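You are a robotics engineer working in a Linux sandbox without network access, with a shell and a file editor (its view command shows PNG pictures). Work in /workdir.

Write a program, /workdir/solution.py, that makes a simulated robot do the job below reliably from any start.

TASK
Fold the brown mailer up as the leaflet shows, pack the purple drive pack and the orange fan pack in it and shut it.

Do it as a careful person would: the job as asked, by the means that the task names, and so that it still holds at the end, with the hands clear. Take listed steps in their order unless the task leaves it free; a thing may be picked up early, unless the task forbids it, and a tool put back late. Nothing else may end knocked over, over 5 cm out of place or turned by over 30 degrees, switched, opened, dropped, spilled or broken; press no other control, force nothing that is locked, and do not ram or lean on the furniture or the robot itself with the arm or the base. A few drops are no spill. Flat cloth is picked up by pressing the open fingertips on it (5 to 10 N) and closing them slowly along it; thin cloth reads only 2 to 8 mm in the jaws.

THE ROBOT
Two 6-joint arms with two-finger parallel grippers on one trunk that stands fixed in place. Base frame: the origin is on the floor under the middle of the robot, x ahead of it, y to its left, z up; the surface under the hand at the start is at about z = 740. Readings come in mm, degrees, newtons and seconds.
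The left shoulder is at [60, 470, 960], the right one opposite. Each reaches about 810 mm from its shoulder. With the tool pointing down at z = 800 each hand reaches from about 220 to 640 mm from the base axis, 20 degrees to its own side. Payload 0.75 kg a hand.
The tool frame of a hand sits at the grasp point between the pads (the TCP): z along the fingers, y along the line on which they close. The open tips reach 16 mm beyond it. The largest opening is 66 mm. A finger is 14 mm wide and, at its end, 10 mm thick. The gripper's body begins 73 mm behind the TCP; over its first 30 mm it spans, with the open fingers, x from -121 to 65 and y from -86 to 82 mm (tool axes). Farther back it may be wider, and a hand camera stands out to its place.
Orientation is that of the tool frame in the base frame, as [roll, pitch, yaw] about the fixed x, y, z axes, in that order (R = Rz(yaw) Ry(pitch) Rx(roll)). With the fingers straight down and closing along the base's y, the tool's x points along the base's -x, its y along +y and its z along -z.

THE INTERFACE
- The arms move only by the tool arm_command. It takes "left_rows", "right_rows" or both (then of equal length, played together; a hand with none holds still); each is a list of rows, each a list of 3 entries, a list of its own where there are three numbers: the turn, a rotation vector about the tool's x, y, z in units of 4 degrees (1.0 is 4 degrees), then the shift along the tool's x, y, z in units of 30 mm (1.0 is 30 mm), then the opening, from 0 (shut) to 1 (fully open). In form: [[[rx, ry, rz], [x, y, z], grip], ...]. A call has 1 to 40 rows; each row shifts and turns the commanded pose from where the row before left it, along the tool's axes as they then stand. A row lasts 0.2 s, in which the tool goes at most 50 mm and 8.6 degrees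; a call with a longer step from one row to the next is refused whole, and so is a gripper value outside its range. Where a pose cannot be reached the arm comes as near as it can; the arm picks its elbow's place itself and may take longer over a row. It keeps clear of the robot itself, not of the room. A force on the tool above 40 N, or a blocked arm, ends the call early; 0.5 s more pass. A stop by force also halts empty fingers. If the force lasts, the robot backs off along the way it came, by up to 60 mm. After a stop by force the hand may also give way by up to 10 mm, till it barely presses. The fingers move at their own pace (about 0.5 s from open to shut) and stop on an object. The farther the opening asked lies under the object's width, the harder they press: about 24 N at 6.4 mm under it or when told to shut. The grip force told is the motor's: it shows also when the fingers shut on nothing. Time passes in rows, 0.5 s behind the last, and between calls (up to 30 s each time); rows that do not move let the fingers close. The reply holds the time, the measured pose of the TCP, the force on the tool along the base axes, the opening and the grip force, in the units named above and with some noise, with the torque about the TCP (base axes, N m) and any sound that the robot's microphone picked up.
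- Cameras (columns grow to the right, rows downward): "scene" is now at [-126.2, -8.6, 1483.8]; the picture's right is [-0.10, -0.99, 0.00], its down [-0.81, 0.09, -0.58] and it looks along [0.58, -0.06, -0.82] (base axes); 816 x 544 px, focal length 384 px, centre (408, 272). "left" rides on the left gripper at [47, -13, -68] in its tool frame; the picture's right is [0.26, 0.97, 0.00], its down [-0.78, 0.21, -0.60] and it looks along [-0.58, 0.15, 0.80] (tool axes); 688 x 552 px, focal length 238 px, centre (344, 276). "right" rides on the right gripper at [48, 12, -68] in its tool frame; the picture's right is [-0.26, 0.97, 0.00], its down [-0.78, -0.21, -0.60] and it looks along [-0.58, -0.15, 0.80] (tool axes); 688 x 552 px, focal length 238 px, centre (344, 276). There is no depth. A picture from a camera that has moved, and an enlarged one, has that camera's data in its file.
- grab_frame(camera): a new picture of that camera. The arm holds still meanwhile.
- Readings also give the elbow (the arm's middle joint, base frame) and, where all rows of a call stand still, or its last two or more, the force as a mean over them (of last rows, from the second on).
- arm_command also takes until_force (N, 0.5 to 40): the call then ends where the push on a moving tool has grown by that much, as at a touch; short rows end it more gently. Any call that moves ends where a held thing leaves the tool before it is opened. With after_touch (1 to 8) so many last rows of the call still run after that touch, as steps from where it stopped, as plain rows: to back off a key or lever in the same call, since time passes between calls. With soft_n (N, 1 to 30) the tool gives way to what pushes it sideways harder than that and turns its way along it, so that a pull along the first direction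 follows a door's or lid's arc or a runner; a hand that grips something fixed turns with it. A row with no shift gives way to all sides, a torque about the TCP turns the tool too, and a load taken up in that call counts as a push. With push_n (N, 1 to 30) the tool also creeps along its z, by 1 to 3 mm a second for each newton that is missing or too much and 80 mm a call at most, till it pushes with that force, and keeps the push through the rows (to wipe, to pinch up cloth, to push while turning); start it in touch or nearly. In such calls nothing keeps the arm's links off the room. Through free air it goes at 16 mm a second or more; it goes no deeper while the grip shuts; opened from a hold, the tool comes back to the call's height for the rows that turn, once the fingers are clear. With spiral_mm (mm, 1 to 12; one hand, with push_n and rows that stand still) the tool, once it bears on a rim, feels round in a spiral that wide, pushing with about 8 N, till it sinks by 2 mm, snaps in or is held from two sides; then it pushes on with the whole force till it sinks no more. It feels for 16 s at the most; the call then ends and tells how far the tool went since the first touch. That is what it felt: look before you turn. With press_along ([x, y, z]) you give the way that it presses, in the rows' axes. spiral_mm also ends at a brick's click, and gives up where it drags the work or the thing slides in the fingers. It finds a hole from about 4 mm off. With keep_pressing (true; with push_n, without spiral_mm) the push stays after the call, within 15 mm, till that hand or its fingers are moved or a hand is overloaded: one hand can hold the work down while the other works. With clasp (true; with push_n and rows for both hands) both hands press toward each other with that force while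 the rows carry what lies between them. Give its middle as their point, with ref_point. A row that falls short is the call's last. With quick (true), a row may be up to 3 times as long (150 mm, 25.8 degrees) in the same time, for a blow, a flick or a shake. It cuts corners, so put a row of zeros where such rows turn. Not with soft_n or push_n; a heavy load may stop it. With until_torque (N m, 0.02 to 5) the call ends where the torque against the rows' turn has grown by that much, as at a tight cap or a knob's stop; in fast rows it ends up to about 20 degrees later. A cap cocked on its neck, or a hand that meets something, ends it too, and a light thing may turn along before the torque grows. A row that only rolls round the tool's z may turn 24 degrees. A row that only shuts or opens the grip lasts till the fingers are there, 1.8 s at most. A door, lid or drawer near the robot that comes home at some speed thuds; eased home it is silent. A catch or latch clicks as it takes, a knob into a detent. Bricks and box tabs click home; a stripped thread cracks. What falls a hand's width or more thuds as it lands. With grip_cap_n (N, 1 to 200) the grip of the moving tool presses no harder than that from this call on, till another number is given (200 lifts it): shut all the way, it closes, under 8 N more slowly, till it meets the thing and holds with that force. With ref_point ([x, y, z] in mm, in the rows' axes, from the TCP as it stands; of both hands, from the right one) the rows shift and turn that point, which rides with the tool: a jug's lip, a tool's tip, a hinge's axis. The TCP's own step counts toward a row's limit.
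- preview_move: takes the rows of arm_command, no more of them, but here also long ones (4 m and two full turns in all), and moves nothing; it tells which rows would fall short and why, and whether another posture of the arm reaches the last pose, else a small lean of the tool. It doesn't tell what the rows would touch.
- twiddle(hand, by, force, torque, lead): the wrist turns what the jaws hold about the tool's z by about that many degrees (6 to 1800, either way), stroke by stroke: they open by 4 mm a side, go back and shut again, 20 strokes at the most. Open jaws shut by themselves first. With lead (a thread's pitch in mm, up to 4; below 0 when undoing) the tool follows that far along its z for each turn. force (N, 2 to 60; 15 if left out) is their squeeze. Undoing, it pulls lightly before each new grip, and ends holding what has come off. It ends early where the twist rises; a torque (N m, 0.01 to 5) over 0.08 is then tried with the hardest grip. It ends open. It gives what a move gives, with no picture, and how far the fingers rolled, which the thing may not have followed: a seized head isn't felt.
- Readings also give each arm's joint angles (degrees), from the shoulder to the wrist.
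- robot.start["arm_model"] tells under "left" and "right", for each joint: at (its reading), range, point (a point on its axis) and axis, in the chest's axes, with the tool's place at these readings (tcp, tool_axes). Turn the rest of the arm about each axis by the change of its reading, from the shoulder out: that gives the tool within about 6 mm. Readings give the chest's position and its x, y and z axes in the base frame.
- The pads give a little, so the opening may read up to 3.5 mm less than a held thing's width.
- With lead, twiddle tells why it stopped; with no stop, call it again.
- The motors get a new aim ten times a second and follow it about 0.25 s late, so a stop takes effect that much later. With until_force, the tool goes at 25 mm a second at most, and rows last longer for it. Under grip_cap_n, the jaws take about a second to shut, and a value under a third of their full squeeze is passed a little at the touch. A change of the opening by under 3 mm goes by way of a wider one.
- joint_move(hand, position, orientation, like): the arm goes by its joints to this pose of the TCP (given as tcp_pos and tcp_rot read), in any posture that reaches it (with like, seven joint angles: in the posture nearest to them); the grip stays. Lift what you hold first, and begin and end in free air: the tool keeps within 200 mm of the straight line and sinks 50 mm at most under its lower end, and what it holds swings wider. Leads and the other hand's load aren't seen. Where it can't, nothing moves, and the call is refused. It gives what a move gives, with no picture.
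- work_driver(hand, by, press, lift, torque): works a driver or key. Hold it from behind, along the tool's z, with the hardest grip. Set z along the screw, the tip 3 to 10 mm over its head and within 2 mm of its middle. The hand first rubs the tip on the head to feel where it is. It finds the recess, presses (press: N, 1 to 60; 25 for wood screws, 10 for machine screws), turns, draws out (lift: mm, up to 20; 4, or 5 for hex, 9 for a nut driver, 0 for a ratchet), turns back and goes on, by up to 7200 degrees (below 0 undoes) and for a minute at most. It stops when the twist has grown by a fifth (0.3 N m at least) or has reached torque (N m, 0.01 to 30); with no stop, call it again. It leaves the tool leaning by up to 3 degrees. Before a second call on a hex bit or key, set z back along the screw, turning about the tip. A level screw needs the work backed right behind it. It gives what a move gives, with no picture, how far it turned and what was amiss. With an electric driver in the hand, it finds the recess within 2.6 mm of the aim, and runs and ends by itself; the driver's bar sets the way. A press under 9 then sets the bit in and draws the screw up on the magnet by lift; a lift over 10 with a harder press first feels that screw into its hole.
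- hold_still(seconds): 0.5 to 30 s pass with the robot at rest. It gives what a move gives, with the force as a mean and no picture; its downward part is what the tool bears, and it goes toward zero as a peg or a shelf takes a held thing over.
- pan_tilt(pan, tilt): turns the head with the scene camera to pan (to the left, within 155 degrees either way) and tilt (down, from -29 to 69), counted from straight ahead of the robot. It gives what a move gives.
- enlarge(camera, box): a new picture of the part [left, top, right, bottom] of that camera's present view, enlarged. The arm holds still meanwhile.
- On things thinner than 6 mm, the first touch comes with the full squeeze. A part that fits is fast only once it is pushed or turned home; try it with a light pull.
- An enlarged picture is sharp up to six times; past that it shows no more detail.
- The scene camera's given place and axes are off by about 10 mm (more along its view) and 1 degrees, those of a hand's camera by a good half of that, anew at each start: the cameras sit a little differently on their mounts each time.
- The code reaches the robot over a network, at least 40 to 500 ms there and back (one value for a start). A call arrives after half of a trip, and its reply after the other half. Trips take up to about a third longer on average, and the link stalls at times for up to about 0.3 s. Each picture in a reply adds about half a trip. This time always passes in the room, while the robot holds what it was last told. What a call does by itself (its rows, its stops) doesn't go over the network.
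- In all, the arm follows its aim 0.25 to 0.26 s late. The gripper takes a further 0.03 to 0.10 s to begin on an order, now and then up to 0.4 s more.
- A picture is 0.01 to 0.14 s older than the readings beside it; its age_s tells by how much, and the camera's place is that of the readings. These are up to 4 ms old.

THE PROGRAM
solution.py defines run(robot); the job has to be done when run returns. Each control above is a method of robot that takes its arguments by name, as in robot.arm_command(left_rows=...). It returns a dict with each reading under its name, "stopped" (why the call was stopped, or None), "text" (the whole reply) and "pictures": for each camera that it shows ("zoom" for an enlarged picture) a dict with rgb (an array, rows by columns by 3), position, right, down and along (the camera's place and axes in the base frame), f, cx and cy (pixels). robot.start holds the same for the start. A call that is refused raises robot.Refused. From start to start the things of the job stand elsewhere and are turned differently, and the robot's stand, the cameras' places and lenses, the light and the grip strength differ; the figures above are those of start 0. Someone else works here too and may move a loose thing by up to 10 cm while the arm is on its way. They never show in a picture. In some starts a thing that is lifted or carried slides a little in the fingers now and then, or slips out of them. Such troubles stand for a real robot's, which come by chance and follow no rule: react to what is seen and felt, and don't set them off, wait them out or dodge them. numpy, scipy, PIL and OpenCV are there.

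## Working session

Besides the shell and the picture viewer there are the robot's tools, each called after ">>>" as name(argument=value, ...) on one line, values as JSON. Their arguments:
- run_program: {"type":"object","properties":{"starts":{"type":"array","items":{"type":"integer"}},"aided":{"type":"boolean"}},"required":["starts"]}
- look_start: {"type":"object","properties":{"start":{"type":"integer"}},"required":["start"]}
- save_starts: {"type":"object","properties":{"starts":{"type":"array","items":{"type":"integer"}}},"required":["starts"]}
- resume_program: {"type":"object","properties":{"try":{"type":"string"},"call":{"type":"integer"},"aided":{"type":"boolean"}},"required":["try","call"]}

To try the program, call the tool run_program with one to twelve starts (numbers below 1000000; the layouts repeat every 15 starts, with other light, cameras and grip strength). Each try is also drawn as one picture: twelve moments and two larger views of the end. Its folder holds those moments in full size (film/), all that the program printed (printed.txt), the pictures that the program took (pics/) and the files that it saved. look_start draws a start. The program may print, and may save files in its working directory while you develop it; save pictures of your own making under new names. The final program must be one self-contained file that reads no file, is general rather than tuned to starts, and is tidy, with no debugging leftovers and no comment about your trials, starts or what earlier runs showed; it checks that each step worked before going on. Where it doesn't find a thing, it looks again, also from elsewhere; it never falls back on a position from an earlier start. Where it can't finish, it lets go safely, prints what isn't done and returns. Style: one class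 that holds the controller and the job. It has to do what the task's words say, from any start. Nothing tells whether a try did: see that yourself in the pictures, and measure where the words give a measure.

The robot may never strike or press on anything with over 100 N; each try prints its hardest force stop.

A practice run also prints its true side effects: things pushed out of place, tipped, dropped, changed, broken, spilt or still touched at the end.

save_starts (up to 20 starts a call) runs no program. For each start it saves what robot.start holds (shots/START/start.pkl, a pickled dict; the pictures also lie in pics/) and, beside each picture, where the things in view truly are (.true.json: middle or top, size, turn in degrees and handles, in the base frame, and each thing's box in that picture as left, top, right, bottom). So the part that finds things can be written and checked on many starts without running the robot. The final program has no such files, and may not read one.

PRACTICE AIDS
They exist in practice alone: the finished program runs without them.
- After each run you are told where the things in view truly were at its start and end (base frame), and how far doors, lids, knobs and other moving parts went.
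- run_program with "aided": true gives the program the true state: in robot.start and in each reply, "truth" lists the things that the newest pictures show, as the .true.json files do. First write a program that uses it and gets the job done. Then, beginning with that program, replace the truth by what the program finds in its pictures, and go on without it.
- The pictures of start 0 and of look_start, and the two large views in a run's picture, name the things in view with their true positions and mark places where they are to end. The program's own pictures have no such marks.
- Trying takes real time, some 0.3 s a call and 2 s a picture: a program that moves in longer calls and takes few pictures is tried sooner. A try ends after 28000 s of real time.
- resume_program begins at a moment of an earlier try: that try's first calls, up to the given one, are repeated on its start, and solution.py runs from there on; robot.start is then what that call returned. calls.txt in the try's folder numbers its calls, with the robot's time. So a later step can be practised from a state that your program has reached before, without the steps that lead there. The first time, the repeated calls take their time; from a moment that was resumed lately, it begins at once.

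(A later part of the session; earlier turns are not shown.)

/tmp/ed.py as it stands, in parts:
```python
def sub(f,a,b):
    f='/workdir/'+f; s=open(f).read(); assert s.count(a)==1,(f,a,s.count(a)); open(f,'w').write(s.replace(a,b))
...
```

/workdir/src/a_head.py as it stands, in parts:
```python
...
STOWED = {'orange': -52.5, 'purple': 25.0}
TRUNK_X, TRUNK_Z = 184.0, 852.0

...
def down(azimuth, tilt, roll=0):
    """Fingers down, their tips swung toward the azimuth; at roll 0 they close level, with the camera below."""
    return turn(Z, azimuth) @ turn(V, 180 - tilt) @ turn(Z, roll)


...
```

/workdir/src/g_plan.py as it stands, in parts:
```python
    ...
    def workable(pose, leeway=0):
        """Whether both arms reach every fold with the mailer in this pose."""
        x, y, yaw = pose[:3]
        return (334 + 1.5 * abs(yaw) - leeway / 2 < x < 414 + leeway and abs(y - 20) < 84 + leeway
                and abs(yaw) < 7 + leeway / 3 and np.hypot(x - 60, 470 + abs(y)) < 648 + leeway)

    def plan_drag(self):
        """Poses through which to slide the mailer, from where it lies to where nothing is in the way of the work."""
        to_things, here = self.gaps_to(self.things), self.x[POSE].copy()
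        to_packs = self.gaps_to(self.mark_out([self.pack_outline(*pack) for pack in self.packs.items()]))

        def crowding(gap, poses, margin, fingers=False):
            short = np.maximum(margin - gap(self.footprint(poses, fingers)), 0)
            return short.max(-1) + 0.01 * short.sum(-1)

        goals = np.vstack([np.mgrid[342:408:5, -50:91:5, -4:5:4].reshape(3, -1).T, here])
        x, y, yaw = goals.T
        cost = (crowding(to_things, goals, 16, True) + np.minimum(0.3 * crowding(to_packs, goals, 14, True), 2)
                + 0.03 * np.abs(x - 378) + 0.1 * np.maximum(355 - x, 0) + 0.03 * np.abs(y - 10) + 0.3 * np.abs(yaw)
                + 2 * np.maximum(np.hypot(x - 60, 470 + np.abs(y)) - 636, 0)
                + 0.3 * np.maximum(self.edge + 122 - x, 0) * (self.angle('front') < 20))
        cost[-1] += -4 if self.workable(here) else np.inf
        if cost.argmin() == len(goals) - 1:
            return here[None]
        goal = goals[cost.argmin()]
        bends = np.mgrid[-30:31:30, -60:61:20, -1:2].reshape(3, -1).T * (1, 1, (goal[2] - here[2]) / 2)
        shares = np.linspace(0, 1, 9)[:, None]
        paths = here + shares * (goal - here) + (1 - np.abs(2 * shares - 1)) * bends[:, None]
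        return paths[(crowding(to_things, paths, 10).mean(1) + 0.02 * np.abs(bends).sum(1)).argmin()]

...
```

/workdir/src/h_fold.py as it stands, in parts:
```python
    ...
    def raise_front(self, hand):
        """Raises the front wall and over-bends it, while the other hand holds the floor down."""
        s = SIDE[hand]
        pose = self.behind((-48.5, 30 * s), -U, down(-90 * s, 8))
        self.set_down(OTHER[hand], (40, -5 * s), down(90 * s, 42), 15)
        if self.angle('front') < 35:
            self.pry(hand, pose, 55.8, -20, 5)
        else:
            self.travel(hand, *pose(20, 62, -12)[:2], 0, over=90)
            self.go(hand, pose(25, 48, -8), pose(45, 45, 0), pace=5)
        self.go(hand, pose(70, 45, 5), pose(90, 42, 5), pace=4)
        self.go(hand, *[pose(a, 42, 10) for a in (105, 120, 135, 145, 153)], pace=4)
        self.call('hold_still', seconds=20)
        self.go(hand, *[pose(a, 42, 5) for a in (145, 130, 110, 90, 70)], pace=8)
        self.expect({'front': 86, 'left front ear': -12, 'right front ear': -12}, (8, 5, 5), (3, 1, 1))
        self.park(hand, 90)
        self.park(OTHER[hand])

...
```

```bash
cd /workdir; cat > /tmp/e.py <<'E'
exec(open('/workdir/dev/ed.py').read())
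sub('src/a_head.py',"184.0, 852.0","183.0, 850.0")
sub('src/h_fold.py',"down(90 * s, 42), 15)","down(108 * s, 42), 15)")
sub('src/g_plan.py',"np.mgrid[342:408:5,","np.mgrid[346:408:5,")
sub('src/g_plan.py',"334 + 1.5 * abs(yaw)","338 + 1.5 * abs(yaw)")
E
python3 /tmp/e.py; bash dev/mk2.sh < /tmp/job.py; python3 dev/reach.py 338,0,0 345,-50,0 405,-10,4 2>&1 | cut -c1-300; cp -r src /tmp/src_run057
```

```text
(338, 0, 0)  
(345, -50, 0)  
(405, -10, 4)  
The mailer is folded, packed and shut.
The mailer is folded, packed and shut.
The mailer is folded, packed and shut.
```

>>> run_program(starts=[44,41,37,59,45,49,46,47,48,50,51,53], aided=true)

```text
start 44: the program ran to its end; ended at 1611 s after 564 calls; force stops 0; side effects: none; picture: runs/057_start44/film.png
truly, at the start (base frame, mm): brown mailer middle [291.0, 47.0, 741.0], turned -126.0 degrees; purple drive pack middle [486.0, 275.0, 748.0], turned -27.0 degrees; brown mailer inside top [294.0, 45.0, 742.0], turned -126.0 degrees; orange fan pack middle [272.0, -300.0, 748.0], turned -11.0 degrees; brown mailer right lid wing middle [351.0, -130.0, 741.0], turned to 0.0 degrees (shut 90.0, open 0.0); brown mailer right back ear middle [284.0, -89.0, 741.0], turned to 0.0 degrees (shut 90.0, open 0.0); brown mailer lid middle [414.0, -42.0, 741.0], turned to -0.0 degrees (shut 90.0, open 0.0); brown mailer back wall middle [353.0, 2.0, 741.0], turned to -0.0 degrees (shut 90.0, open 0.0); brown mailer right outer wall middle [218.0, -53.0, 741.0], turned to -0.0 degrees (shut 90.0, open 0.0); brown mailer right wall top middle [200.0, -77.0, 741.0], turned to -0.0 degrees (shut 90.0, open 0.0); brown mailer tuck flap middle [472.0, -85.0, 741.0], turned to -0.0 degrees (shut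 90.0, open 0.0); brown mailer right inner wall middle [183.0, -101.0, 741.0], turned to -0.0 degrees (shut 90.0, open 0.0); blue processor pack middle [368.0, -323.0, 748.0], turned -97.0 degrees; brown mailer left outer wall middle [364.0, 147.0, 741.0], turned to -0.0 degrees (shut 90.0, open 0.0); brown mailer left front ear middle [298.0, 184.0, 741.0], turned to -0.0 degrees (shut 90.0, open 0.0); brown mailer left wall top middle [382.0, 172.0, 741.0], turned to -0.0 degrees (shut 90.0, open 0.0)
truly, at the end (base frame, mm): brown mailer middle [362.0, 19.0, 741.0], turned -93.0 degrees; purple drive pack middle [486.0, 275.0, 748.0], turned -27.0 degrees; brown mailer inside top [366.0, 19.0, 742.0], turned -93.0 degrees; orange fan pack middle [272.0, -300.0, 748.0], turned -11.0 degrees; thumb nut middle [336.0, -427.0, 766.0], turned -90.0 degrees; thumb nut middle [336.0, -463.0, 766.0], turned -90.0 degrees; thumb nut middle [336.0, -499.0, 766.0], turned -90.0 degrees; white fan plug middle [428.0, -440.0, 758.0], turned -90.0 degrees; blue processor pack middle [368.0, -323.0, 748.0], turned -97.0 degrees; thumb nut middle [336.0, -535.0, 766.0], turned -90.0 degrees; green memory pack middle [266.0, 266.0, 748.0], turned 31.0 degrees; fan lead middle [496.0, -464.0, 759.0]; finned heatsink middle [436.0, -555.0, 758.0], turned -94.0 degrees; new processor middle [336.0, -592.0, 758.0], turned -87.0 degrees; brown mailer left wall top middle [370.0, 149.0, 788.0], turned to 36.7 degrees (shut 90.0, open 0.0); brown mailer left lid wing middle [444.0, 123.0, 840.0], turned to 2.1 degrees (shut 90.0, open 0.0)
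truly, parts that move: brown mailer right lid wing turns from 90 (shut) to 0 (open) degrees: 0 at the start, -2.1 to 1.3 on the way, -0.2 at the end; brown mailer right back ear turns from 90 (shut) to 0 (open) degrees: 0 at the start, -5.8 to 157.7 on the way, 93.7 at the end; brown mailer lid turns from 90 (shut) to 0 (open) degrees: -0 at the start, -48.3 to 18.9 on the way, -22.7 at the end; brown mailer back wall turns from 90 (shut) to 0 (open) degrees: -0 at the start, -0.1 to 148.3 on the way, 84.9 at the end; brown mailer right outer wall turns from 90 (shut) to 0 (open) degrees: -0 at the start, -0 to 0.7 on the way, 0.6 at the end; brown mailer right wall top turns from 90 (shut) to 0 (open) degrees: -0 at the start, -0 to 0.4 on the way, 0.1 at the end; brown mailer tuck flap turns from 90 (shut) to 0 (open) degrees: -0 at the start, -0 to 0.2 on the way, 0 at the end; brown mailer right inner wall turns from 90 (shut) to 0 (open) degrees: -0 at the start, -0 to 0.4 on the way, 0.1 at the end
Not done: latching the side walls; packing; folding the wings and the tuck; shutting the lid. Stopped because the left outer fold stands at 51 degrees, the left top fold stands at 66 degrees, the left inner fold stands at 45 degrees.

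start 41: the program ran to its end; ended at 1465 s after 500 calls; force stops 0; side effects: none; picture: runs/057_start41/film.png
truly, at the start (base frame, mm): brown mailer middle [353.0, -73.0, 741.0], turned -62.0 degrees; purple drive pack middle [462.0, 273.0, 748.0], turned 13.0 degrees; brown mailer inside top [357.0, -72.0, 742.0], turned -62.0 degrees; orange fan pack middle [295.0, -309.0, 748.0], turned 138.0 degrees; brown mailer left lid wing middle [438.0, 93.0, 741.0], turned to 0.0 degrees (shut 90.0, open 0.0); brown mailer left back ear middle [366.0, 63.0, 741.0], turned to 0.0 degrees (shut 90.0, open 0.0); brown mailer left inner wall middle [268.0, 90.0, 741.0], turned to -0.0 degrees (shut 90.0, open 0.0); brown mailer left wall top middle [282.0, 63.0, 741.0], turned to -0.0 degrees (shut 90.0, open 0.0); brown mailer left outer wall middle [296.0, 36.0, 741.0], turned to -0.0 degrees (shut 90.0, open 0.0); green memory pack middle [310.0, 275.0, 748.0], turned -4.0 degrees; brown mailer lid middle [488.0, -3.0, 741.0], turned to -0.0 degrees (shut 90.0, open 0.0); brown mailer back wall middle [421.0, -38.0, 741.0], turned to -0.0 degrees (shut 90.0, open 0.0); brown mailer tuck flap middle [552.0, 30.0, 741.0], turned to -0.0 degrees (shut 90.0, open 0.0); brown mailer right front ear middle [340.0, -209.0, 741.0], turned to -0.0 degrees (shut 90.0, open 0.0); brown mailer right outer wall middle [411.0, -183.0, 741.0], turned to -0.0 degrees (shut 90.0, open 0.0); brown mailer right wall top middle [425.0, -210.0, 741.0], turned to -0.0 degrees (shut 90.0, open 0.0)
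truly, at the end (base frame, mm): brown mailer middle [358.0, -12.0, 741.0], turned -90.0 degrees; purple drive pack middle [360.0, 14.0, 750.0], turned -89.0 degrees; brown mailer inside top [362.0, -12.0, 742.0], turned -90.0 degrees; orange fan pack middle [365.0, -68.0, 750.0], turned -90.0 degrees; thumb nut middle [386.0, -477.0, 766.0], turned -90.0 degrees; thumb nut middle [386.0, -513.0, 766.0], turned -90.0 degrees; blue processor pack middle [419.0, -332.0, 748.0], turned -97.0 degrees; green memory pack middle [310.0, 275.0, 748.0], turned -4.0 degrees; thumb nut middle [386.0, -549.0, 766.0], turned -90.0 degrees; white fan plug middle [478.0, -490.0, 758.0], turned -90.0 degrees; thumb nut middle [386.0, -585.0, 766.0], turned -90.0 degrees; brown mailer right wall top middle [357.0, -106.0, 797.0], turned to 90.9 degrees (shut 90.0, open 0.0); fan lead middle [547.0, -514.0, 759.0]; new processor middle [386.0, -642.0, 758.0], turned -87.0 degrees; brown mailer right outer wall middle [357.0, -108.0, 769.0], turned to 89.5 degrees (shut 90.0, open 0.0); brown mailer right front ear middle [327.0, -106.0, 769.0], turned to 89.4 degrees (shut 90.0, open 0.0)
truly, parts that move: brown mailer left lid wing turns from 90 (shut) to 0 (open) degrees: 0 at the start, -12 to 155.8 on the way, 92.3 at the end; brown mailer left back ear turns from 90 (shut) to 0 (open) degrees: 0 at the start, -1.1 to 152.6 on the way, 89.4 at the end; brown mailer left inner wall turns from 90 (shut) to 0 (open) degrees: -0 at the start, -0 to 107.6 on the way, 84.7 at the end; brown mailer left wall top turns from 90 (shut) to 0 (open) degrees: -0 at the start, -0 to 96.6 on the way, 94.6 at the end; brown mailer left outer wall turns from 90 (shut) to 0 (open) degrees: -0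 at the start, -0.1 to 89.9 on the way, 89.5 at the end; brown mailer lid turns from 90 (shut) to 0 (open) degrees: -0 at the start, -41.8 to 91.2 on the way, 90.5 at the end; brown mailer back wall turns from 90 (shut) to 0 (open) degrees: -0 at the start, -0.1 to 144.9 on the way, 91.4 at the end; brown mailer tuck flap turns from 90 (shut) to 0 (open) degrees: -0 at the start, -0 to 119.5 on the way, 88.9 at the end
The mailer is folded, packed and shut.

start 37: the program ran to its end; ended at 1453 s after 480 calls; force stops 0; side effects: none; picture: runs/057_start37/film.png
truly, at the start (base frame, mm): brown mailer middle [402.0, -7.0, 741.0], turned -124.0 degrees; purple drive pack middle [572.0, 236.0, 748.0], turned 92.0 degrees; brown mailer inside top [406.0, -9.0, 742.0], turned -124.0 degrees; orange fan pack middle [345.0, -281.0, 748.0], turned 27.0 degrees; brown mailer right wall top middle [316.0, -134.0, 741.0], turned to -0.0 degrees (shut 90.0, open 0.0); brown mailer right inner wall middle [299.0, -159.0, 741.0], turned to -0.0 degrees (shut 90.0, open 0.0); brown mailer right outer wall middle [333.0, -109.0, 741.0], turned to -0.0 degrees (shut 90.0, open 0.0); brown mailer right back ear middle [400.0, -143.0, 741.0], turned to 0.0 degrees (shut 90.0, open 0.0); brown mailer right front ear middle [276.0, -59.0, 741.0], turned to -0.0 degrees (shut 90.0, open 0.0); brown mailer right lid wing middle [468.0, -182.0, 741.0], turned to 0.0 degrees (shut 90.0, open 0.0); brown mailer back wall middle [466.0, -50.0, 741.0], turned to -0.0 degrees (shut 90.0, open 0.0); brown mailer front wall middle [339.0, 36.0, 741.0], turned to 0.0 degrees (shut 90.0, open 0.0); brown mailer lid middle [528.0, -92.0, 741.0], turned to -0.0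 degrees (shut 90.0, open 0.0); blue processor pack middle [440.0, -363.0, 748.0], turned -69.0 degrees; brown mailer tuck flap middle [588.0, -132.0, 741.0], turned to -0.0 degrees (shut 90.0, open 0.0); brown mailer left back ear middle [528.0, 46.0, 741.0], turned to 0.0 degrees (shut 90.0, open 0.0)
truly, at the end (base frame, mm): brown mailer middle [404.0, -25.0, 741.0], turned -99.0 degrees; purple drive pack middle [412.0, 2.0, 750.0], turned 84.0 degrees; brown mailer inside top [407.0, -26.0, 742.0], turned -99.0 degrees; orange fan pack middle [401.0, -79.0, 750.0], turned 171.0 degrees; thumb nut middle [436.0, -477.0, 766.0], turned -90.0 degrees; blue processor pack middle [440.0, -363.0, 748.0], turned -69.0 degrees; thumb nut middle [436.0, -513.0, 766.0], turned -90.0 degrees; green memory pack middle [406.0, 272.0, 748.0], turned 20.0 degrees; thumb nut middle [436.0, -549.0, 766.0], turned -90.0 degrees; thumb nut middle [436.0, -585.0, 766.0], turned -90.0 degrees; white fan plug middle [528.0, -490.0, 758.0], turned -90.0 degrees; brown mailer right wall top middle [389.0, -118.0, 797.0], turned to 94.8 degrees (shut 90.0, open 0.0); brown mailer right outer wall middle [389.0, -120.0, 769.0], turned to 89.5 degrees (shut 90.0, open 0.0); brown mailer right front ear middle [360.0, -113.0, 768.0], turned to 89.4 degrees (shut 90.0, open 0.0); brown mailer right lid wing middle [389.0, -112.0, 775.0], turned to 88.9 degrees (shut 90.0, open 0.0); brown mailer right inner wall middle [389.0, -115.0, 769.0], turned to 84.4 degrees (shut 90.0, open 0.0)
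truly, parts that move: brown mailer right wall top turns from 90 (shut) to 0 (open) degrees: -0 at the start, -0.1 to 100.4 on the way, 94.8 at the end; brown mailer right inner wall turns from 90 (shut) to 0 (open) degrees: -0 at the start, -0.1 to 107.7 on the way, 84.4 at the end; brown mailer right outer wall turns from 90 (shut) to 0 (open) degrees: -0 at the start, -0.1 to 89.8 on the way, 89.5 at the end; brown mailer right back ear turns from 90 (shut) to 0 (open) degrees: 0 at the start, -11.6 to 163.6 on the way, 89.4 at the end; brown mailer right front ear turns from 90 (shut) to 0 (open) degrees: -0 at the start, -24.4 to 139.1 on the way, 89.4 at the end; brown mailer right lid wing turns from 90 (shut) to 0 (open) degrees: 0 at the start, -26.2 to 156.3 on the way, 88.9 at the end; brown mailer back wall turns from 90 (shut) to 0 (open) degrees: -0 at the start, -0 to 146.2 on the way, 91.4 at the end; brown mailer front wall turns from 90 (shut) to 0 (open) degrees: 0 at the start, 0 to 147.8 on the way, 86.6 at the end
The mailer is folded, packed and shut.

start 59: the program ran to its end; ended at 1637 s after 494 calls; force stops 0; side effects: none; picture: runs/057_start59/film.png
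truly, at the start (base frame, mm): brown mailer middle [291.0, 47.0, 741.0], turned -126.0 degrees; purple drive pack middle [486.0, 275.0, 748.0], turned -27.0 degrees; brown mailer inside top [294.0, 45.0, 742.0], turned -126.0 degrees; orange fan pack middle [272.0, -300.0, 748.0], turned -11.0 degrees; brown mailer right lid wing middle [351.0, -130.0, 741.0], turned to 0.0 degrees (shut 90.0, open 0.0); brown mailer right back ear middle [284.0, -89.0, 741.0], turned to 0.0 degrees (shut 90.0, open 0.0); brown mailer lid middle [414.0, -42.0, 741.0], turned to -0.0 degrees (shut 90.0, open 0.0); brown mailer back wall middle [353.0, 2.0, 741.0], turned to -0.0 degrees (shut 90.0, open 0.0); brown mailer right outer wall middle [218.0, -53.0, 741.0], turned to -0.0 degrees (shut 90.0, open 0.0); brown mailer tuck flap middle [472.0, -85.0, 741.0], turned to -0.0 degrees (shut 90.0, open 0.0); brown mailer right wall top middle [200.0, -77.0, 741.0], turned to -0.0 degrees (shut 90.0, open 0.0); brown mailer right inner wall middle [183.0, -101.0, 741.0], turned to -0.0 degrees (shut 90.0, open 0.0); brown mailer left outer wall middle [364.0, 147.0, 741.0], turned to -0.0 degrees (shut 90.0, open 0.0); brown mailer left front ear middle [298.0, 184.0, 741.0], turned to -0.0 degrees (shut 90.0, open 0.0); brown mailer left wall top middle [382.0, 172.0, 741.0], turned to -0.0 degrees (shut 90.0, open 0.0); brown mailer left lid wing middle [478.0, 44.0, 741.0], turned to 0.0 degrees (shut 90.0, open 0.0)
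truly, at the end (base frame, mm): brown mailer middle [358.0, 11.0, 741.0], turned -92.0 degrees; purple drive pack middle [360.0, 37.0, 750.0], turned -91.0 degrees; brown mailer inside top [362.0, 11.0, 742.0], turned -92.0 degrees; orange fan pack middle [362.0, -41.0, 750.0], turned -179.0 degrees; thumb nut middle [336.0, -427.0, 766.0], turned -90.0 degrees; thumb nut middle [336.0, -463.0, 766.0], turned -90.0 degrees; thumb nut middle [336.0, -499.0, 766.0], turned -90.0 degrees; blue processor pack middle [368.0, -323.0, 748.0], turned -97.0 degrees; white fan plug middle [428.0, -440.0, 758.0], turned -90.0 degrees; thumb nut middle [336.0, -535.0, 766.0], turned -90.0 degrees; green memory pack middle [266.0, 266.0, 748.0], turned 31.0 degrees; fan lead middle [496.0, -465.0, 759.0]; finned heatsink middle [436.0, -555.0, 758.0], turned -94.0 degrees; new processor middle [336.0, -592.0, 758.0], turned -87.0 degrees; brown mailer left wall top middle [361.0, 105.0, 797.0], turned to 94.6 degrees (shut 90.0, open 0.0); brown mailer left outer wall middle [361.0, 107.0, 769.0], turned to 89.5 degrees (shut 90.0, open 0.0)
truly, parts that move: brown mailer right lid wing turns from 90 (shut) to 0 (open) degrees: 0 at the start, -5.1 to 156.1 on the way, 92.1 at the end; brown mailer right back ear turns from 90 (shut) to 0 (open) degrees: 0 at the start, -7 to 156 on the way, 89.4 at the end; brown mailer lid turns from 90 (shut) to 0 (open) degrees: -0 at the start, -46 to 91.2 on the way, 90.6 at the end; brown mailer back wall turns from 90 (shut) to 0 (open) degrees: -0 at the start, -0 to 148.4 on the way, 91.4 at the end; brown mailer right outer wall turns from 90 (shut) to 0 (open) degrees: -0 at the start, -0 to 90.4 on the way, 89.6 at the end; brown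 mailer tuck flap turns from 90 (shut) to 0 (open) degrees: -0 at the start, -0.7 to 118.5 on the way, 88.9 at the end; brown mailer right wall top turns from 90 (shut) to 0 (open) degrees: -0 at the start, -0 to 96.3 on the way, 94.4 at the end; brown mailer right inner wall turns from 90 (shut) to 0 (open) degrees: -0 at the start, -0 to 107.8 on the way, 84.8 at the end
The mailer is folded, packed and shut.

start 45: the program ran to its end; ended at 1561 s after 557 calls; force stops 0; side effects: none; picture: runs/057_start45/film.png
truly, at the start (base frame, mm): brown mailer middle [398.0, 114.0, 741.0], turned -60.0 degrees; purple drive pack middle [505.0, 321.0, 750.0], turned -168.0 degrees; brown mailer inside top [402.0, 116.0, 742.0], turned -60.0 degrees; orange fan pack middle [310.0, -161.0, 748.0], turned 126.0 degrees; brown mailer left lid wing middle [477.0, 284.0, 741.0], turned to -0.0 degrees (shut 90.0, open 0.0); green memory pack middle [436.0, 395.0, 748.0], turned -4.0 degrees; brown mailer left back ear middle [406.0, 251.0, 741.0], turned to 0.0 degrees (shut 90.0, open 0.0); blue processor pack middle [395.0, -180.0, 748.0], turned -94.0 degrees; brown mailer left wall top middle [322.0, 248.0, 741.0], turned to 0.0 degrees (shut 90.0, open 0.0); brown mailer left outer wall middle [337.0, 222.0, 741.0], turned to -0.0 degrees (shut 90.0, open 0.0); brown mailer right front ear middle [391.0, -22.0, 741.0], turned to -0.0 degrees (shut 90.0, open 0.0); brown mailer left inner wall middle [307.0, 274.0, 741.0], turned to 0.0 degrees (shut 90.0, open 0.0); brown mailer lid middle [530.0, 190.0, 741.0], turned to -0.0 degrees (shut 90.0, open 0.0); brown mailer back wall middle [465.0, 152.0, 741.0], turned to -0.0 degrees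 (shut 90.0, open 0.0); brown mailer tuck flap middle [593.0, 226.0, 741.0], turned to 0.0 degrees (shut 90.0, open 0.0); black adapter pack middle [473.0, -166.0, 748.0], turned -85.0 degrees
truly, at the end (base frame, mm): brown mailer middle [351.0, 81.0, 741.0], turned -85.0 degrees; purple drive pack middle [354.0, 110.0, 750.0], turned 95.0 degrees; brown mailer inside top [355.0, 81.0, 742.0], turned -85.0 degrees; orange fan pack middle [362.0, 29.0, 750.0], turned -84.0 degrees; thumb nut middle [386.0, -399.0, 766.0], turned -90.0 degrees; thumb nut middle [386.0, -363.0, 766.0], turned -90.0 degrees; thumb nut middle [386.0, -435.0, 766.0], turned -90.0 degrees; thumb nut middle [386.0, -327.0, 766.0], turned -90.0 degrees; new processor middle [386.0, -492.0, 758.0], turned -87.0 degrees; green memory pack middle [436.0, 395.0, 748.0], turned -4.0 degrees; white fan plug middle [478.0, -340.0, 758.0], turned -90.0 degrees; finned heatsink middle [486.0, -455.0, 758.0], turned -94.0 degrees; brown mailer left wall top middle [344.0, 175.0, 797.0], turned to 94.1 degrees (shut 90.0, open 0.0); brown mailer left outer wall middle [344.0, 177.0, 769.0], turned to 89.5 degrees (shut 90.0, open 0.0); brown mailer left lid wing middle [344.0, 167.0, 775.0], turned to 93.0 degrees (shut 90.0, open 0.0); brown mailer left front ear middle [315.0, 172.0, 769.0], turned to 89.4 degrees (shut 90.0, open 0.0)
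truly, parts that move: brown mailer left lid wing turns from 90 (shut) to 0 (open) degrees: -0 at the start, -23.7 to 155.9 on the way, 93 at the end; brown mailer left back ear turns from 90 (shut) to 0 (open) degrees: 0 at the start, -9.4 to 159.5 on the way, 89.4 at the end; brown mailer left wall top turns from 90 (shut) to 0 (open) degrees: 0 at the start, 0 to 96.4 on the way, 94.1 at the end; brown mailer left outer wall turns from 90 (shut) to 0 (open) degrees: -0 at the start, -0.1 to 90.5 on the way, 89.5 at the end; brown mailer right front ear turns from 90 (shut) to 0 (open) degrees: -0 at the start, -18.3 to 147.3 on the way, 89.4 at the end; brown mailer left inner wall turns from 90 (shut) to 0 (open) degrees: 0 at the start, 0 to 108.1 on the way, 85.1 at the end; brown mailer lid turns from 90 (shut) to 0 (open) degrees: -0 at the start, -42.2 to 91.2 on the way, 90.6 at the end; brown mailer back wall turns from 90 (shut) to 0 (open) degrees: -0 at the start, -0.1 to 145.1 on the way, 91.4 at the end
The mailer is folded, packed and shut.

start 49: the program ran to its end; ended at 1464 s after 504 calls; force stops 0; side effects: none; picture: runs/057_start49/film.png
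truly, at the start (base frame, mm): brown mailer middle [321.0, 51.0, 741.0], turned -59.0 degrees; purple drive pack middle [455.0, 234.0, 750.0], turned -167.0 degrees; brown mailer inside top [324.0, 53.0, 742.0], turned -59.0 degrees; orange fan pack middle [280.0, -191.0, 748.0], turned 160.0 degrees; brown mailer right inner wall middle [415.0, -108.0, 741.0], turned to -0.0 degrees (shut 90.0, open 0.0); brown mailer right wall top middle [399.0, -82.0, 741.0], turned to -0.0 degrees (shut 90.0, open 0.0); brown mailer right outer wall middle [384.0, -56.0, 741.0], turned to -0.0 degrees (shut 90.0, open 0.0); brown mailer right front ear middle [315.0, -86.0, 741.0], turned to -0.0 degrees (shut 90.0, open 0.0); brown mailer right back ear middle [443.0, -10.0, 741.0], turned to 0.0 degrees (shut 90.0, open 0.0); black adapter pack middle [539.0, -121.0, 748.0], turned -115.0 degrees; brown mailer left lid wing middle [397.0, 222.0, 741.0], turned to -0.0 degrees (shut 90.0, open 0.0); brown mailer left back ear middle [327.0, 187.0, 741.0], turned to 0.0 degrees (shut 90.0, open 0.0); blue processor pack middle [365.0, -303.0, 748.0], turned -116.0 degrees; green memory pack middle [265.0, 310.0, 748.0], turned 2.0 degrees; brown mailer right lid wing middle [507.0, 36.0, 741.0], turned to 0.0 degrees (shut 90.0, open 0.0); brown mailer front wall middle [255.0, 12.0, 741.0], turned to 0.0 degrees (shut 90.0, open 0.0)
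truly, at the end (base frame, mm): brown mailer middle [351.0, 42.0, 741.0], turned -91.0 degrees; purple drive pack middle [353.0, 67.0, 750.0], turned 91.0 degrees; brown mailer inside top [355.0, 42.0, 742.0], turned -91.0 degrees; orange fan pack middle [356.0, -11.0, 750.0], turned -88.0 degrees; thumb nut middle [336.0, -427.0, 766.0], turned -90.0 degrees; thumb nut middle [336.0, -463.0, 766.0], turned -90.0 degrees; thumb nut middle [336.0, -499.0, 766.0], turned -90.0 degrees; white fan plug middle [428.0, -440.0, 758.0], turned -90.0 degrees; blue processor pack middle [365.0, -303.0, 748.0], turned -116.0 degrees; thumb nut middle [336.0, -535.0, 766.0], turned -90.0 degrees; green memory pack middle [265.0, 310.0, 748.0], turned 2.0 degrees; fan lead middle [496.0, -464.0, 759.0]; finned heatsink middle [436.0, -555.0, 758.0], turned -94.0 degrees; new processor middle [336.0, -592.0, 758.0], turned -87.0 degrees; brown mailer left wall top middle [352.0, 136.0, 797.0], turned to 87.9 degrees (shut 90.0, open 0.0); brown mailer left outer wall middle [352.0, 138.0, 769.0], turned to 89.5 degrees (shut 90.0, open 0.0)
truly, parts that move: brown mailer right inner wall turns from 90 (shut) to 0 (open) degrees: -0 at the start, -0 to 108.2 on the way, 84.5 at the end; brown mailer right wall top turns from 90 (shut) to 0 (open) degrees: -0 at the start, -0 to 99.9 on the way, 94.8 at the end; brown mailer right outer wall turns from 90 (shut) to 0 (open) degrees: -0 at the start, -0.1 to 90.4 on the way, 89.6 at the end; brown mailer right front ear turns from 90 (shut) to 0 (open) degrees: -0 at the start, -19.2 to 139.9 on the way, 90 at the end; brown mailer right back ear turns from 90 (shut) to 0 (open) degrees: 0 at the start, -1.2 to 161.9 on the way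, 89.4 at the end; brown mailer left lid wing turns from 90 (shut) to 0 (open) degrees: -0 at the start, -25.3 to 156 on the way, 92.1 at the end; brown mailer left back ear turns from 90 (shut) to 0 (open) degrees: 0 at the start, -13.7 to 157.2 on the way, 89.4 at the end; brown mailer right lid wing turns from 90 (shut) to 0 (open) degrees: 0 at the start, -5.7 to 158.4 on the way, 93.1 at the end
The mailer is folded, packed and shut.

start 46: the program ran to its end; ended at 1451 s after 482 calls; force stops 0; side effects: none; picture: runs/057_start46/film.png
truly, at the start (base frame, mm): brown mailer middle [330.0, -18.0, 741.0], turned -76.0 degrees; purple drive pack middle [476.0, 219.0, 748.0], turned -8.0 degrees; brown mailer inside top [334.0, -17.0, 742.0], turned -76.0 degrees; orange fan pack middle [299.0, -320.0, 748.0], turned -124.0 degrees; brown mailer left outer wall middle [301.0, 102.0, 741.0], turned to -0.0 degrees (shut 90.0, open 0.0); brown mailer left back ear middle [376.0, 111.0, 741.0], turned to 0.0 degrees (shut 90.0, open 0.0); brown mailer left wall top middle [294.0, 132.0, 741.0], turned to -0.0 degrees (shut 90.0, open 0.0); brown mailer left inner wall middle [287.0, 160.0, 741.0], turned to -0.0 degrees (shut 90.0, open 0.0); brown mailer left front ear middle [231.0, 75.0, 741.0], turned to -0.0 degrees (shut 90.0, open 0.0); brown mailer left lid wing middle [453.0, 123.0, 741.0], turned to 0.0 degrees (shut 90.0, open 0.0); green memory pack middle [317.0, 235.0, 748.0], turned 24.0 degrees; brown mailer back wall middle [405.0, 0.0, 741.0], turned to -0.0 degrees (shut 90.0, open 0.0); brown mailer front wall middle [256.0, -36.0, 741.0], turned to 0.0 degrees (shut 90.0, open 0.0); brown mailer lid middle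 [478.0, 18.0, 741.0], turned to -0.0 degrees (shut 90.0, open 0.0); brown mailer right front ear middle [285.0, -147.0, 741.0], turned to -0.0 degrees (shut 90.0, open 0.0); brown mailer right wall top middle [367.0, -168.0, 741.0], turned to -0.0 degrees (shut 90.0, open 0.0)
truly, at the end (base frame, mm): brown mailer middle [365.0, -26.0, 741.0], turned -98.0 degrees; purple drive pack middle [369.0, 0.0, 750.0], turned -97.0 degrees; brown mailer inside top [369.0, -26.0, 742.0], turned -98.0 degrees; orange fan pack middle [368.0, -81.0, 750.0], turned -6.0 degrees; thumb nut middle [386.0, -477.0, 766.0], turned -90.0 degrees; blue processor pack middle [387.0, -343.0, 748.0], turned -88.0 degrees; thumb nut middle [386.0, -513.0, 766.0], turned -90.0 degrees; thumb nut middle [386.0, -549.0, 766.0], turned -90.0 degrees; green memory pack middle [317.0, 235.0, 748.0], turned 24.0 degrees; white fan plug middle [478.0, -490.0, 758.0], turned -90.0 degrees; thumb nut middle [386.0, -585.0, 766.0], turned -90.0 degrees; brown mailer right wall top middle [352.0, -118.0, 797.0], turned to 94.7 degrees (shut 90.0, open 0.0); black adapter pack middle [527.0, -281.0, 748.0], turned -99.0 degrees; brown mailer right outer wall middle [352.0, -121.0, 769.0], turned to 89.5 degrees (shut 90.0, open 0.0); fan lead middle [546.0, -515.0, 759.0]; brown mailer right lid wing middle [352.0, -111.0, 775.0], turned to 92.5 degrees (shut 90.0, open 0.0)
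truly, parts that move: brown mailer left outer wall turns from 90 (shut) to 0 (open) degrees: -0 at the start, -0 to 90.5 on the way, 89.5 at the end; brown mailer left back ear turns from 90 (shut) to 0 (open) degrees: 0 at the start, -1.3 to 156 on the way, 89.4 at the end; brown mailer left wall top turns from 90 (shut) to 0 (open) degrees: -0 at the start, -0 to 90.2 on the way, 88.6 at the end; brown mailer left inner wall turns from 90 (shut) to 0 (open) degrees: -0 at the start, -0 to 108.1 on the way, 90.6 at the end; brown mailer left front ear turns from 90 (shut) to 0 (open) degrees: -0 at the start, -21.3 to 148 on the way, 89.4 at the end; brown mailer left lid wing turns from 90 (shut) to 0 (open) degrees: 0 at the start, -7.4 to 155.5 on the way, 92.5 at the end; brown mailer back wall turns from 90 (shut) to 0 (open) degrees: -0 at the start, -0.1 to 145.6 on the way, 91.4 at the end; brown mailer front wall turns from 90 (shut) to 0 (open) degrees: 0 at the start, 0 to 146.5 on the way, 85 at the end
The mailer is folded, packed and shut.

start 47: the program ran to its end; ended at 1370 s after 475 calls; force stops 0; side effects: none; picture: runs/057_start47/film.png
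truly, at the start (base frame, mm): brown mailer middle [334.0, 105.0, 741.0], turned -100.0 degrees; purple drive pack middle [562.0, 410.0, 748.0], turned -141.0 degrees; brown mailer inside top [338.0, 104.0, 742.0], turned -100.0 degrees; orange fan pack middle [324.0, -240.0, 748.0], turned 175.0 degrees; green memory pack middle [364.0, 379.0, 748.0], turned 15.0 degrees; brown mailer left inner wall middle [366.0, 286.0, 741.0], turned to -0.0 degrees (shut 90.0, open 0.0); brown mailer left wall top middle [361.0, 257.0, 741.0], turned to -0.0 degrees (shut 90.0, open 0.0); brown mailer left back ear middle [428.0, 205.0, 741.0], turned to 0.0 degrees (shut 90.0, open 0.0); brown mailer left outer wall middle [356.0, 227.0, 741.0], turned to -0.0 degrees (shut 90.0, open 0.0); brown mailer right wall top middle [307.0, -47.0, 741.0], turned to -0.0 degrees (shut 90.0, open 0.0); brown mailer right inner wall middle [302.0, -76.0, 741.0], turned to -0.0 degrees (shut 90.0, open 0.0); brown mailer right outer wall middle [313.0, -17.0, 741.0], turned to -0.0 degrees (shut 90.0, open 0.0); brown mailer right front ear middle [241.0, 6.0, 741.0], turned to -0.0 degrees (shut 90.0, open 0.0); brown mailer left lid wing middle [503.0, 185.0, 741.0], turned to 0.0 degrees (shut 90.0, open 0.0); brown mailer right back ear middle [388.0, -20.0, 741.0], turned to 0.0 degrees (shut 90.0, open 0.0); brown mailer left front ear middle [281.0, 231.0, 741.0], turned to -0.0 degrees (shut 90.0, open 0.0)
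truly, at the end (base frame, mm): brown mailer middle [372.0, 72.0, 741.0], turned -94.0 degrees; purple drive pack middle [376.0, 95.0, 750.0], turned 88.0 degrees; brown mailer inside top [376.0, 72.0, 742.0], turned -94.0 degrees; orange fan pack middle [376.0, 17.0, 750.0], turned -92.0 degrees; thumb nut middle [386.0, -399.0, 766.0], turned -90.0 degrees; thumb nut middle [386.0, -363.0, 766.0], turned -90.0 degrees; thumb nut middle [386.0, -435.0, 766.0], turned -90.0 degrees; thumb nut middle [386.0, -327.0, 766.0], turned -90.0 degrees; green memory pack middle [364.0, 379.0, 748.0], turned 15.0 degrees; new processor middle [386.0, -492.0, 758.0], turned -87.0 degrees; white fan plug middle [478.0, -340.0, 758.0], turned -90.0 degrees; finned heatsink middle [486.0, -455.0, 758.0], turned -94.0 degrees; brown mailer left wall top middle [379.0, 166.0, 797.0], turned to 90.4 degrees (shut 90.0, open 0.0); brown mailer left front ear middle [349.0, 167.0, 769.0], turned to 89.4 degrees (shut 90.0, open 0.0); blue processor pack middle [419.0, -207.0, 748.0], turned -114.0 degrees; brown mailer left outer wall middle [379.0, 168.0, 769.0], turned to 89.5 degrees (shut 90.0, open 0.0)
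truly, parts that move: brown mailer left inner wall turns from 90 (shut) to 0 (open) degrees: -0 at the start, -0 to 108.2 on the way, 88.9 at the end; brown mailer left wall top turns from 90 (shut) to 0 (open) degrees: -0 at the start, -0 to 92.4 on the way, 90.4 at the end; brown mailer left back ear turns from 90 (shut) to 0 (open) degrees: 0 at the start, -13.5 to 160.7 on the way, 89.4 at the end; brown mailer left outer wall turns from 90 (shut) to 0 (open) degrees: -0 at the start, -0 to 90.7 on the way, 89.5 at the end; brown mailer right wall top turns from 90 (shut) to 0 (open) degrees: -0 at the start, -0.1 to 100.1 on the way, 94.2 at the end; brown mailer right inner wall turns from 90 (shut) to 0 (open) degrees: -0 at the start, -1.4 to 108.5 on the way, 85 at the end; brown mailer right outer wall turns from 90 (shut) to 0 (open) degrees: -0 at the start, -0 to 90.4 on the way, 89.6 at the end; brown mailer right front ear turns from 90 (shut) to 0 (open) degrees: -0 at the start, -16.4 to 141.7 on the way, 89.4 at the end
The mailer is folded, packed and shut.

start 48: the program ran to its end; ended at 1588 s after 494 calls; force stops 0; side effects: none; picture: runs/057_start48/film.png
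truly, at the start (base frame, mm): brown mailer middle [366.0, -50.0, 741.0], turned -93.0 degrees; purple drive pack middle [660.0, 277.0, 748.0], turned 158.0 degrees; brown mailer inside top [370.0, -50.0, 742.0], turned -93.0 degrees; orange fan pack middle [354.0, -324.0, 748.0], turned 33.0 degrees; brown mailer right front ear middle [285.0, -160.0, 741.0], turned to -0.0 degrees (shut 90.0, open 0.0); brown mailer front wall middle [290.0, -46.0, 741.0], turned to 0.0 degrees (shut 90.0, open 0.0); brown mailer right outer wall middle [359.0, -174.0, 741.0], turned to -0.0 degrees (shut 90.0, open 0.0); brown mailer right wall top middle [357.0, -204.0, 741.0], turned to -0.0 degrees (shut 90.0, open 0.0); brown mailer right inner wall middle [355.0, -234.0, 741.0], turned to -0.0 degrees (shut 90.0, open 0.0); brown mailer right back ear middle [434.0, -169.0, 741.0], turned to 0.0 degrees (shut 90.0, open 0.0); brown mailer back wall middle [442.0, -55.0, 741.0], turned to -0.0 degrees (shut 90.0, open 0.0); brown mailer left front ear middle [298.0, 68.0, 741.0], turned to -0.0 degrees (shut 90.0, open 0.0); brown mailer left outer wall middle [373.0, 74.0, 741.0], turned to -0.0 degrees (shut 90.0, open 0.0); black adapter pack middle [475.0, -244.0, 748.0], turned -115.0 degrees; brown mailer right lid wing middle [512.0, -167.0, 741.0], turned to 0.0 degrees (shut 90.0, open 0.0); brown mailer left wall top middle [375.0, 104.0, 741.0], turned to -0.0 degrees (shut 90.0, open 0.0)
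truly, at the end (base frame, mm): brown mailer middle [397.0, -43.0, 741.0], turned -93.0 degrees; purple drive pack middle [403.0, -19.0, 750.0], turned 86.0 degrees; brown mailer inside top [401.0, -43.0, 742.0], turned -93.0 degrees; orange fan pack middle [403.0, -97.0, 750.0], turned 176.0 degrees; thumb nut middle [436.0, -477.0, 766.0], turned -90.0 degrees; thumb nut middle [436.0, -513.0, 766.0], turned -90.0 degrees; blue processor pack middle [479.0, -361.0, 748.0], turned -91.0 degrees; thumb nut middle [436.0, -549.0, 766.0], turned -90.0 degrees; green memory pack middle [430.0, 268.0, 748.0], turned 29.0 degrees; thumb nut middle [436.0, -585.0, 766.0], turned -90.0 degrees; black adapter pack middle [475.0, -244.0, 748.0], turned -115.0 degrees; white fan plug middle [528.0, -490.0, 758.0], turned -90.0 degrees; brown mailer right wall top middle [391.0, -136.0, 797.0], turned to 92.1 degrees (shut 90.0, open 0.0); brown mailer right front ear middle [362.0, -134.0, 769.0], turned to 89.4 degrees (shut 90.0, open 0.0); brown mailer right outer wall middle [391.0, -138.0, 769.0], turned to 89.5 degrees (shut 90.0, open 0.0); brown mailer right lid wing middle [391.0, -129.0, 775.0], turned to 92.9 degrees (shut 90.0, open 0.0)
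truly, parts that move: brown mailer right front ear turns from 90 (shut) to 0 (open) degrees: -0 at the start, -18.9 to 143 on the way, 89.4 at the end; brown mailer front wall turns from 90 (shut) to 0 (open) degrees: 0 at the start, 0 to 145.7 on the way, 86.3 at the end; brown mailer right outer wall turns from 90 (shut) to 0 (open) degrees: -0 at the start, -0 to 89.9 on the way, 89.5 at the end; brown mailer right wall top turns from 90 (shut) to 0 (open) degrees: -0 at the start, -0.1 to 98.5 on the way, 92.1 at the end; brown mailer right inner wall turns from 90 (shut) to 0 (open) degrees: -0 at the start, -0.1 to 108.6 on the way, 87.2 at the end; brown mailer right back ear turns from 90 (shut) to 0 (open) degrees: 0 at the start, -8.4 to 160.5 on the way, 89.4 at the end; brown mailer back wall turns from 90 (shut) to 0 (open) degrees: -0 at the start, -0 to 144.6 on the way, 91.4 at the end; brown mailer left front ear turns from 90 (shut) to 0 (open) degrees: -0 at the start, -18.9 to 140 on the way, 89.4 at the end
The mailer is folded, packed and shut.

start 50: the program ran to its end; ended at 1429 s after 503 calls; force stops 0; side effects: none; picture: runs/057_start50/film.png
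truly, at the start (base frame, mm): brown mailer middle [344.0, 103.0, 741.0], turned -113.0 degrees; purple drive pack middle [586.0, 373.0, 748.0], turned -157.0 degrees; brown mailer inside top [348.0, 101.0, 742.0], turned -113.0 degrees; orange fan pack middle [306.0, -236.0, 748.0], turned -116.0 degrees; brown mailer right back ear middle [369.0, -31.0, 741.0], turned to 0.0 degrees (shut 90.0, open 0.0); brown mailer right wall top middle [284.0, -39.0, 741.0], turned to -0.0 degrees (shut 90.0, open 0.0); brown mailer right inner wall middle [273.0, -67.0, 741.0], turned to -0.0 degrees (shut 90.0, open 0.0); black adapter pack middle [389.0, -163.0, 748.0], turned -81.0 degrees; brown mailer right outer wall middle [296.0, -11.0, 741.0], turned to -0.0 degrees (shut 90.0, open 0.0); brown mailer right lid wing middle [443.0, -56.0, 741.0], turned to 0.0 degrees (shut 90.0, open 0.0); brown mailer right front ear middle [231.0, 27.0, 741.0], turned to -0.0 degrees (shut 90.0, open 0.0); brown mailer back wall middle [415.0, 73.0, 741.0], turned to -0.0 degrees (shut 90.0, open 0.0); blue processor pack middle [384.0, -258.0, 748.0], turned -92.0 degrees; brown mailer lid middle [484.0, 44.0, 741.0], turned to -0.0 degrees (shut 90.0, open 0.0); brown mailer left outer wall middle [392.0, 217.0, 741.0], turned to -0.0 degrees (shut 90.0, open 0.0); brown mailer left front ear middle [320.0, 237.0, 741.0], turned to -0.0 degrees (shut 90.0, open 0.0)
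truly, at the end (base frame, mm): brown mailer middle [369.0, 89.0, 741.0], turned -96.0 degrees; purple drive pack middle [374.0, 111.0, 750.0], turned 86.0 degrees; brown mailer inside top [373.0, 88.0, 742.0], turned -96.0 degrees; orange fan pack middle [368.0, 33.0, 750.0], turned -4.0 degrees; thumb nut middle [386.0, -377.0, 766.0], turned -90.0 degrees; thumb nut middle [386.0, -413.0, 766.0], turned -90.0 degrees; thumb nut middle [386.0, -449.0, 766.0], turned -90.0 degrees; thumb nut middle [386.0, -485.0, 766.0], turned -90.0 degrees; green memory pack middle [338.0, 344.0, 748.0], turned 12.0 degrees; white fan plug middle [478.0, -390.0, 758.0], turned -90.0 degrees; blue processor pack middle [384.0, -258.0, 748.0], turned -92.0 degrees; brown mailer left wall top middle [378.0, 182.0, 797.0], turned to 94.2 degrees (shut 90.0, open 0.0); new processor middle [386.0, -542.0, 758.0], turned -87.0 degrees; brown mailer left front ear middle [349.0, 185.0, 769.0], turned to 89.4 degrees (shut 90.0, open 0.0); brown mailer left outer wall middle [379.0, 184.0, 769.0], turned to 89.5 degrees (shut 90.0, open 0.0); brown mailer left lid wing middle [377.0, 175.0, 775.0], turned to 92.5 degrees (shut 90.0, open 0.0)
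truly, parts that move: brown mailer right back ear turns from 90 (shut) to 0 (open) degrees: 0 at the start, -1.3 to 163.1 on the way, 89.4 at the end; brown mailer right wall top turns from 90 (shut) to 0 (open) degrees: -0 at the start, -0 to 99.7 on the way, 93.7 at the end; brown mailer right inner wall turns from 90 (shut) to 0 (open) degrees: -0 at the start, -0 to 107.8 on the way, 85.5 at the end; brown mailer right outer wall turns from 90 (shut) to 0 (open) degrees: -0 at the start, -0 to 90.4 on the way, 89.5 at the end; brown mailer right lid wing turns from 90 (shut) to 0 (open) degrees: 0 at the start, -5 to 156.4 on the way, 91.8 at the end; brown mailer right front ear turns from 90 (shut) to 0 (open) degrees: -0 at the start, -18.9 to 138.6 on the way, 89.4 at the end; brown mailer back wall turns from 90 (shut) to 0 (open) degrees: -0 at the start, -0 to 146.8 on the way, 91.4 at the end; brown mailer lid turns from 90 (shut) to 0 (open) degrees: -0 at the start, -44.2 to 91.2 on the way, 90.6 at the end
The mailer is folded, packed and shut.

start 51: the program ran to its end; ended at 1440 s after 490 calls; force stops 0; side effects: none; picture: runs/057_start51/film.png
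truly, at the start (base frame, mm): brown mailer middle [340.0, 0.0, 741.0], turned -106.0 degrees; purple drive pack middle [576.0, 233.0, 748.0], turned -84.0 degrees; brown mailer inside top [344.0, -1.0, 742.0], turned -106.0 degrees; orange fan pack middle [273.0, -220.0, 750.0], turned 67.0 degrees; brown mailer left front ear middle [300.0, 131.0, 741.0], turned to -0.0 degrees (shut 90.0, open 0.0); brown mailer left outer wall middle [375.0, 119.0, 741.0], turned to -0.0 degrees (shut 90.0, open 0.0); brown mailer left wall top middle [383.0, 148.0, 741.0], turned to -0.0 degrees (shut 90.0, open 0.0); brown mailer left inner wall middle [391.0, 177.0, 741.0], turned to -0.0 degrees (shut 90.0, open 0.0); brown mailer front wall middle [267.0, 22.0, 741.0], turned to 0.0 degrees (shut 90.0, open 0.0); brown mailer left back ear middle [444.0, 89.0, 741.0], turned to 0.0 degrees (shut 90.0, open 0.0); brown mailer right front ear middle [236.0, -88.0, 741.0], turned to -0.0 degrees (shut 90.0, open 0.0); brown mailer right outer wall middle [305.0, -119.0, 741.0], turned to -0.0 degrees (shut 90.0, open 0.0); brown mailer right wall top middle [296.0, -148.0, 741.0], turned to -0.0 degrees (shut 90.0, open 0.0); brown mailer right inner wall middle [288.0, -176.0, 741.0], turned to -0.0 degrees (shut 90.0, open 0.0); brown mailer right back ear middle [379.0, -130.0, 741.0], turned to 0.0 degrees (shut 90.0, open 0.0); brown mailer back wall middle [413.0, -21.0, 741.0], turned to -0.0 degrees (shut 90.0, open 0.0)
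truly, at the end (base frame, mm): brown mailer middle [348.0, 30.0, 741.0], turned -94.0 degrees; purple drive pack middle [352.0, 55.0, 750.0], turned -93.0 degrees; brown mailer inside top [352.0, 30.0, 742.0], turned -94.0 degrees; orange fan pack middle [354.0, -23.0, 750.0], turned 87.0 degrees; thumb nut middle [386.0, -427.0, 766.0], turned -90.0 degrees; thumb nut middle [386.0, -463.0, 766.0], turned -90.0 degrees; thumb nut middle [386.0, -499.0, 766.0], turned -90.0 degrees; blue processor pack middle [346.0, -318.0, 748.0], turned -65.0 degrees; green memory pack middle [393.0, 349.0, 748.0], turned 2.0 degrees; thumb nut middle [386.0, -535.0, 766.0], turned -90.0 degrees; white fan plug middle [478.0, -440.0, 758.0], turned -90.0 degrees; black adapter pack middle [411.0, -231.0, 748.0], turned -73.0 degrees; new processor middle [386.0, -592.0, 758.0], turned -87.0 degrees; brown mailer left wall top middle [355.0, 123.0, 797.0], turned to 94.4 degrees (shut 90.0, open 0.0); finned heatsink middle [486.0, -555.0, 758.0], turned -94.0 degrees; fan lead middle [546.0, -465.0, 759.0]
truly, parts that move: brown mailer left front ear turns from 90 (shut) to 0 (open) degrees: -0 at the start, -23.8 to 146.9 on the way, 89.4 at the end; brown mailer left outer wall turns from 90 (shut) to 0 (open) degrees: -0 at the start, -0.1 to 89.9 on the way, 89.5 at the end; brown mailer left wall top turns from 90 (shut) to 0 (open) degrees: -0 at the start, -0 to 96.5 on the way, 94.4 at the end; brown mailer left inner wall turns from 90 (shut) to 0 (open) degrees: -0 at the start, -0 to 108.4 on the way, 84.9 at the end; brown mailer front wall turns from 90 (shut) to 0 (open) degrees: 0 at the start, 0 to 147.3 on the way, 85.2 at the end; brown mailer left back ear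 turns from 90 (shut) to 0 (open) degrees: 0 at the start, -9.2 to 160.9 on the way, 89.4 at the end; brown mailer right front ear turns from 90 (shut) to 0 (open) degrees: -0 at the start, -23.8 to 142.7 on the way, 89.4 at the end; brown mailer right outer wall turns from 90 (shut) to 0 (open) degrees: -0 at the start, -0 to 90.4 on the way, 89.6 at the end
The mailer is folded, packed and shut.

start 53: the program ran to its end; ended at 1553 s after 473 calls; force stops 0; side effects: none; picture: runs/057_start53/film.png
truly, at the start (base frame, mm): brown mailer middle [330.0, -57.0, 741.0], turned -92.0 degrees; purple drive pack middle [498.0, 160.0, 748.0], turned 42.0 degrees; brown mailer inside top [334.0, -57.0, 742.0], turned -92.0 degrees; orange fan pack middle [293.0, -331.0, 748.0], turned 34.0 degrees; brown mailer left wall top middle [336.0, 97.0, 741.0], turned to -0.0 degrees (shut 90.0, open 0.0); brown mailer left inner wall middle [337.0, 127.0, 741.0], turned to -0.0 degrees (shut 90.0, open 0.0); brown mailer left outer wall middle [335.0, 67.0, 741.0], turned to -0.0 degrees (shut 90.0, open 0.0); brown mailer left back ear middle [409.0, 54.0, 741.0], turned to 0.0 degrees (shut 90.0, open 0.0); black adapter pack middle [422.0, -272.0, 748.0], turned -108.0 degrees; brown mailer left front ear middle [260.0, 60.0, 741.0], turned to -0.0 degrees (shut 90.0, open 0.0); brown mailer right inner wall middle [324.0, -241.0, 741.0], turned to -0.0 degrees (shut 90.0, open 0.0); brown mailer right wall top middle [325.0, -211.0, 741.0], turned to -0.0 degrees (shut 90.0, open 0.0); green memory pack middle [352.0, 250.0, 748.0], turned 5.0 degrees; brown mailer right outer wall middle [326.0, -181.0, 741.0], turned to -0.0 degrees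 (shut 90.0, open 0.0); brown mailer right back ear middle [401.0, -174.0, 741.0], turned to 0.0 degrees (shut 90.0, open 0.0); brown mailer left lid wing middle [487.0, 45.0, 741.0], turned to 0.0 degrees (shut 90.0, open 0.0)
truly, at the end (base frame, mm): brown mailer middle [385.0, -40.0, 741.0], turned -95.0 degrees; purple drive pack middle [389.0, -14.0, 750.0], turned -92.0 degrees; brown mailer inside top [389.0, -40.0, 742.0], turned -95.0 degrees; orange fan pack middle [389.0, -94.0, 750.0], turned 176.0 degrees; blue processor pack middle [379.0, -420.0, 748.0], turned -99.0 degrees; thumb nut middle [386.0, -527.0, 766.0], turned -90.0 degrees; green memory pack middle [352.0, 250.0, 748.0], turned 5.0 degrees; thumb nut middle [386.0, -563.0, 766.0], turned -90.0 degrees; black adapter pack middle [423.0, -273.0, 748.0], turned -109.0 degrees; thumb nut middle [386.0, -599.0, 766.0], turned -90.0 degrees; white fan plug middle [478.0, -540.0, 758.0], turned -90.0 degrees; brown mailer right wall top middle [377.0, -133.0, 797.0], turned to 91.8 degrees (shut 90.0, open 0.0); thumb nut middle [386.0, -635.0, 766.0], turned -90.0 degrees; brown mailer right outer wall middle [376.0, -136.0, 769.0], turned to 89.5 degrees (shut 90.0, open 0.0); brown mailer right front ear middle [347.0, -131.0, 769.0], turned to 89.4 degrees (shut 90.0, open 0.0); brown mailer right lid wing middle [377.0, -126.0, 775.0], turned to 92.7 degrees (shut 90.0, open 0.0)
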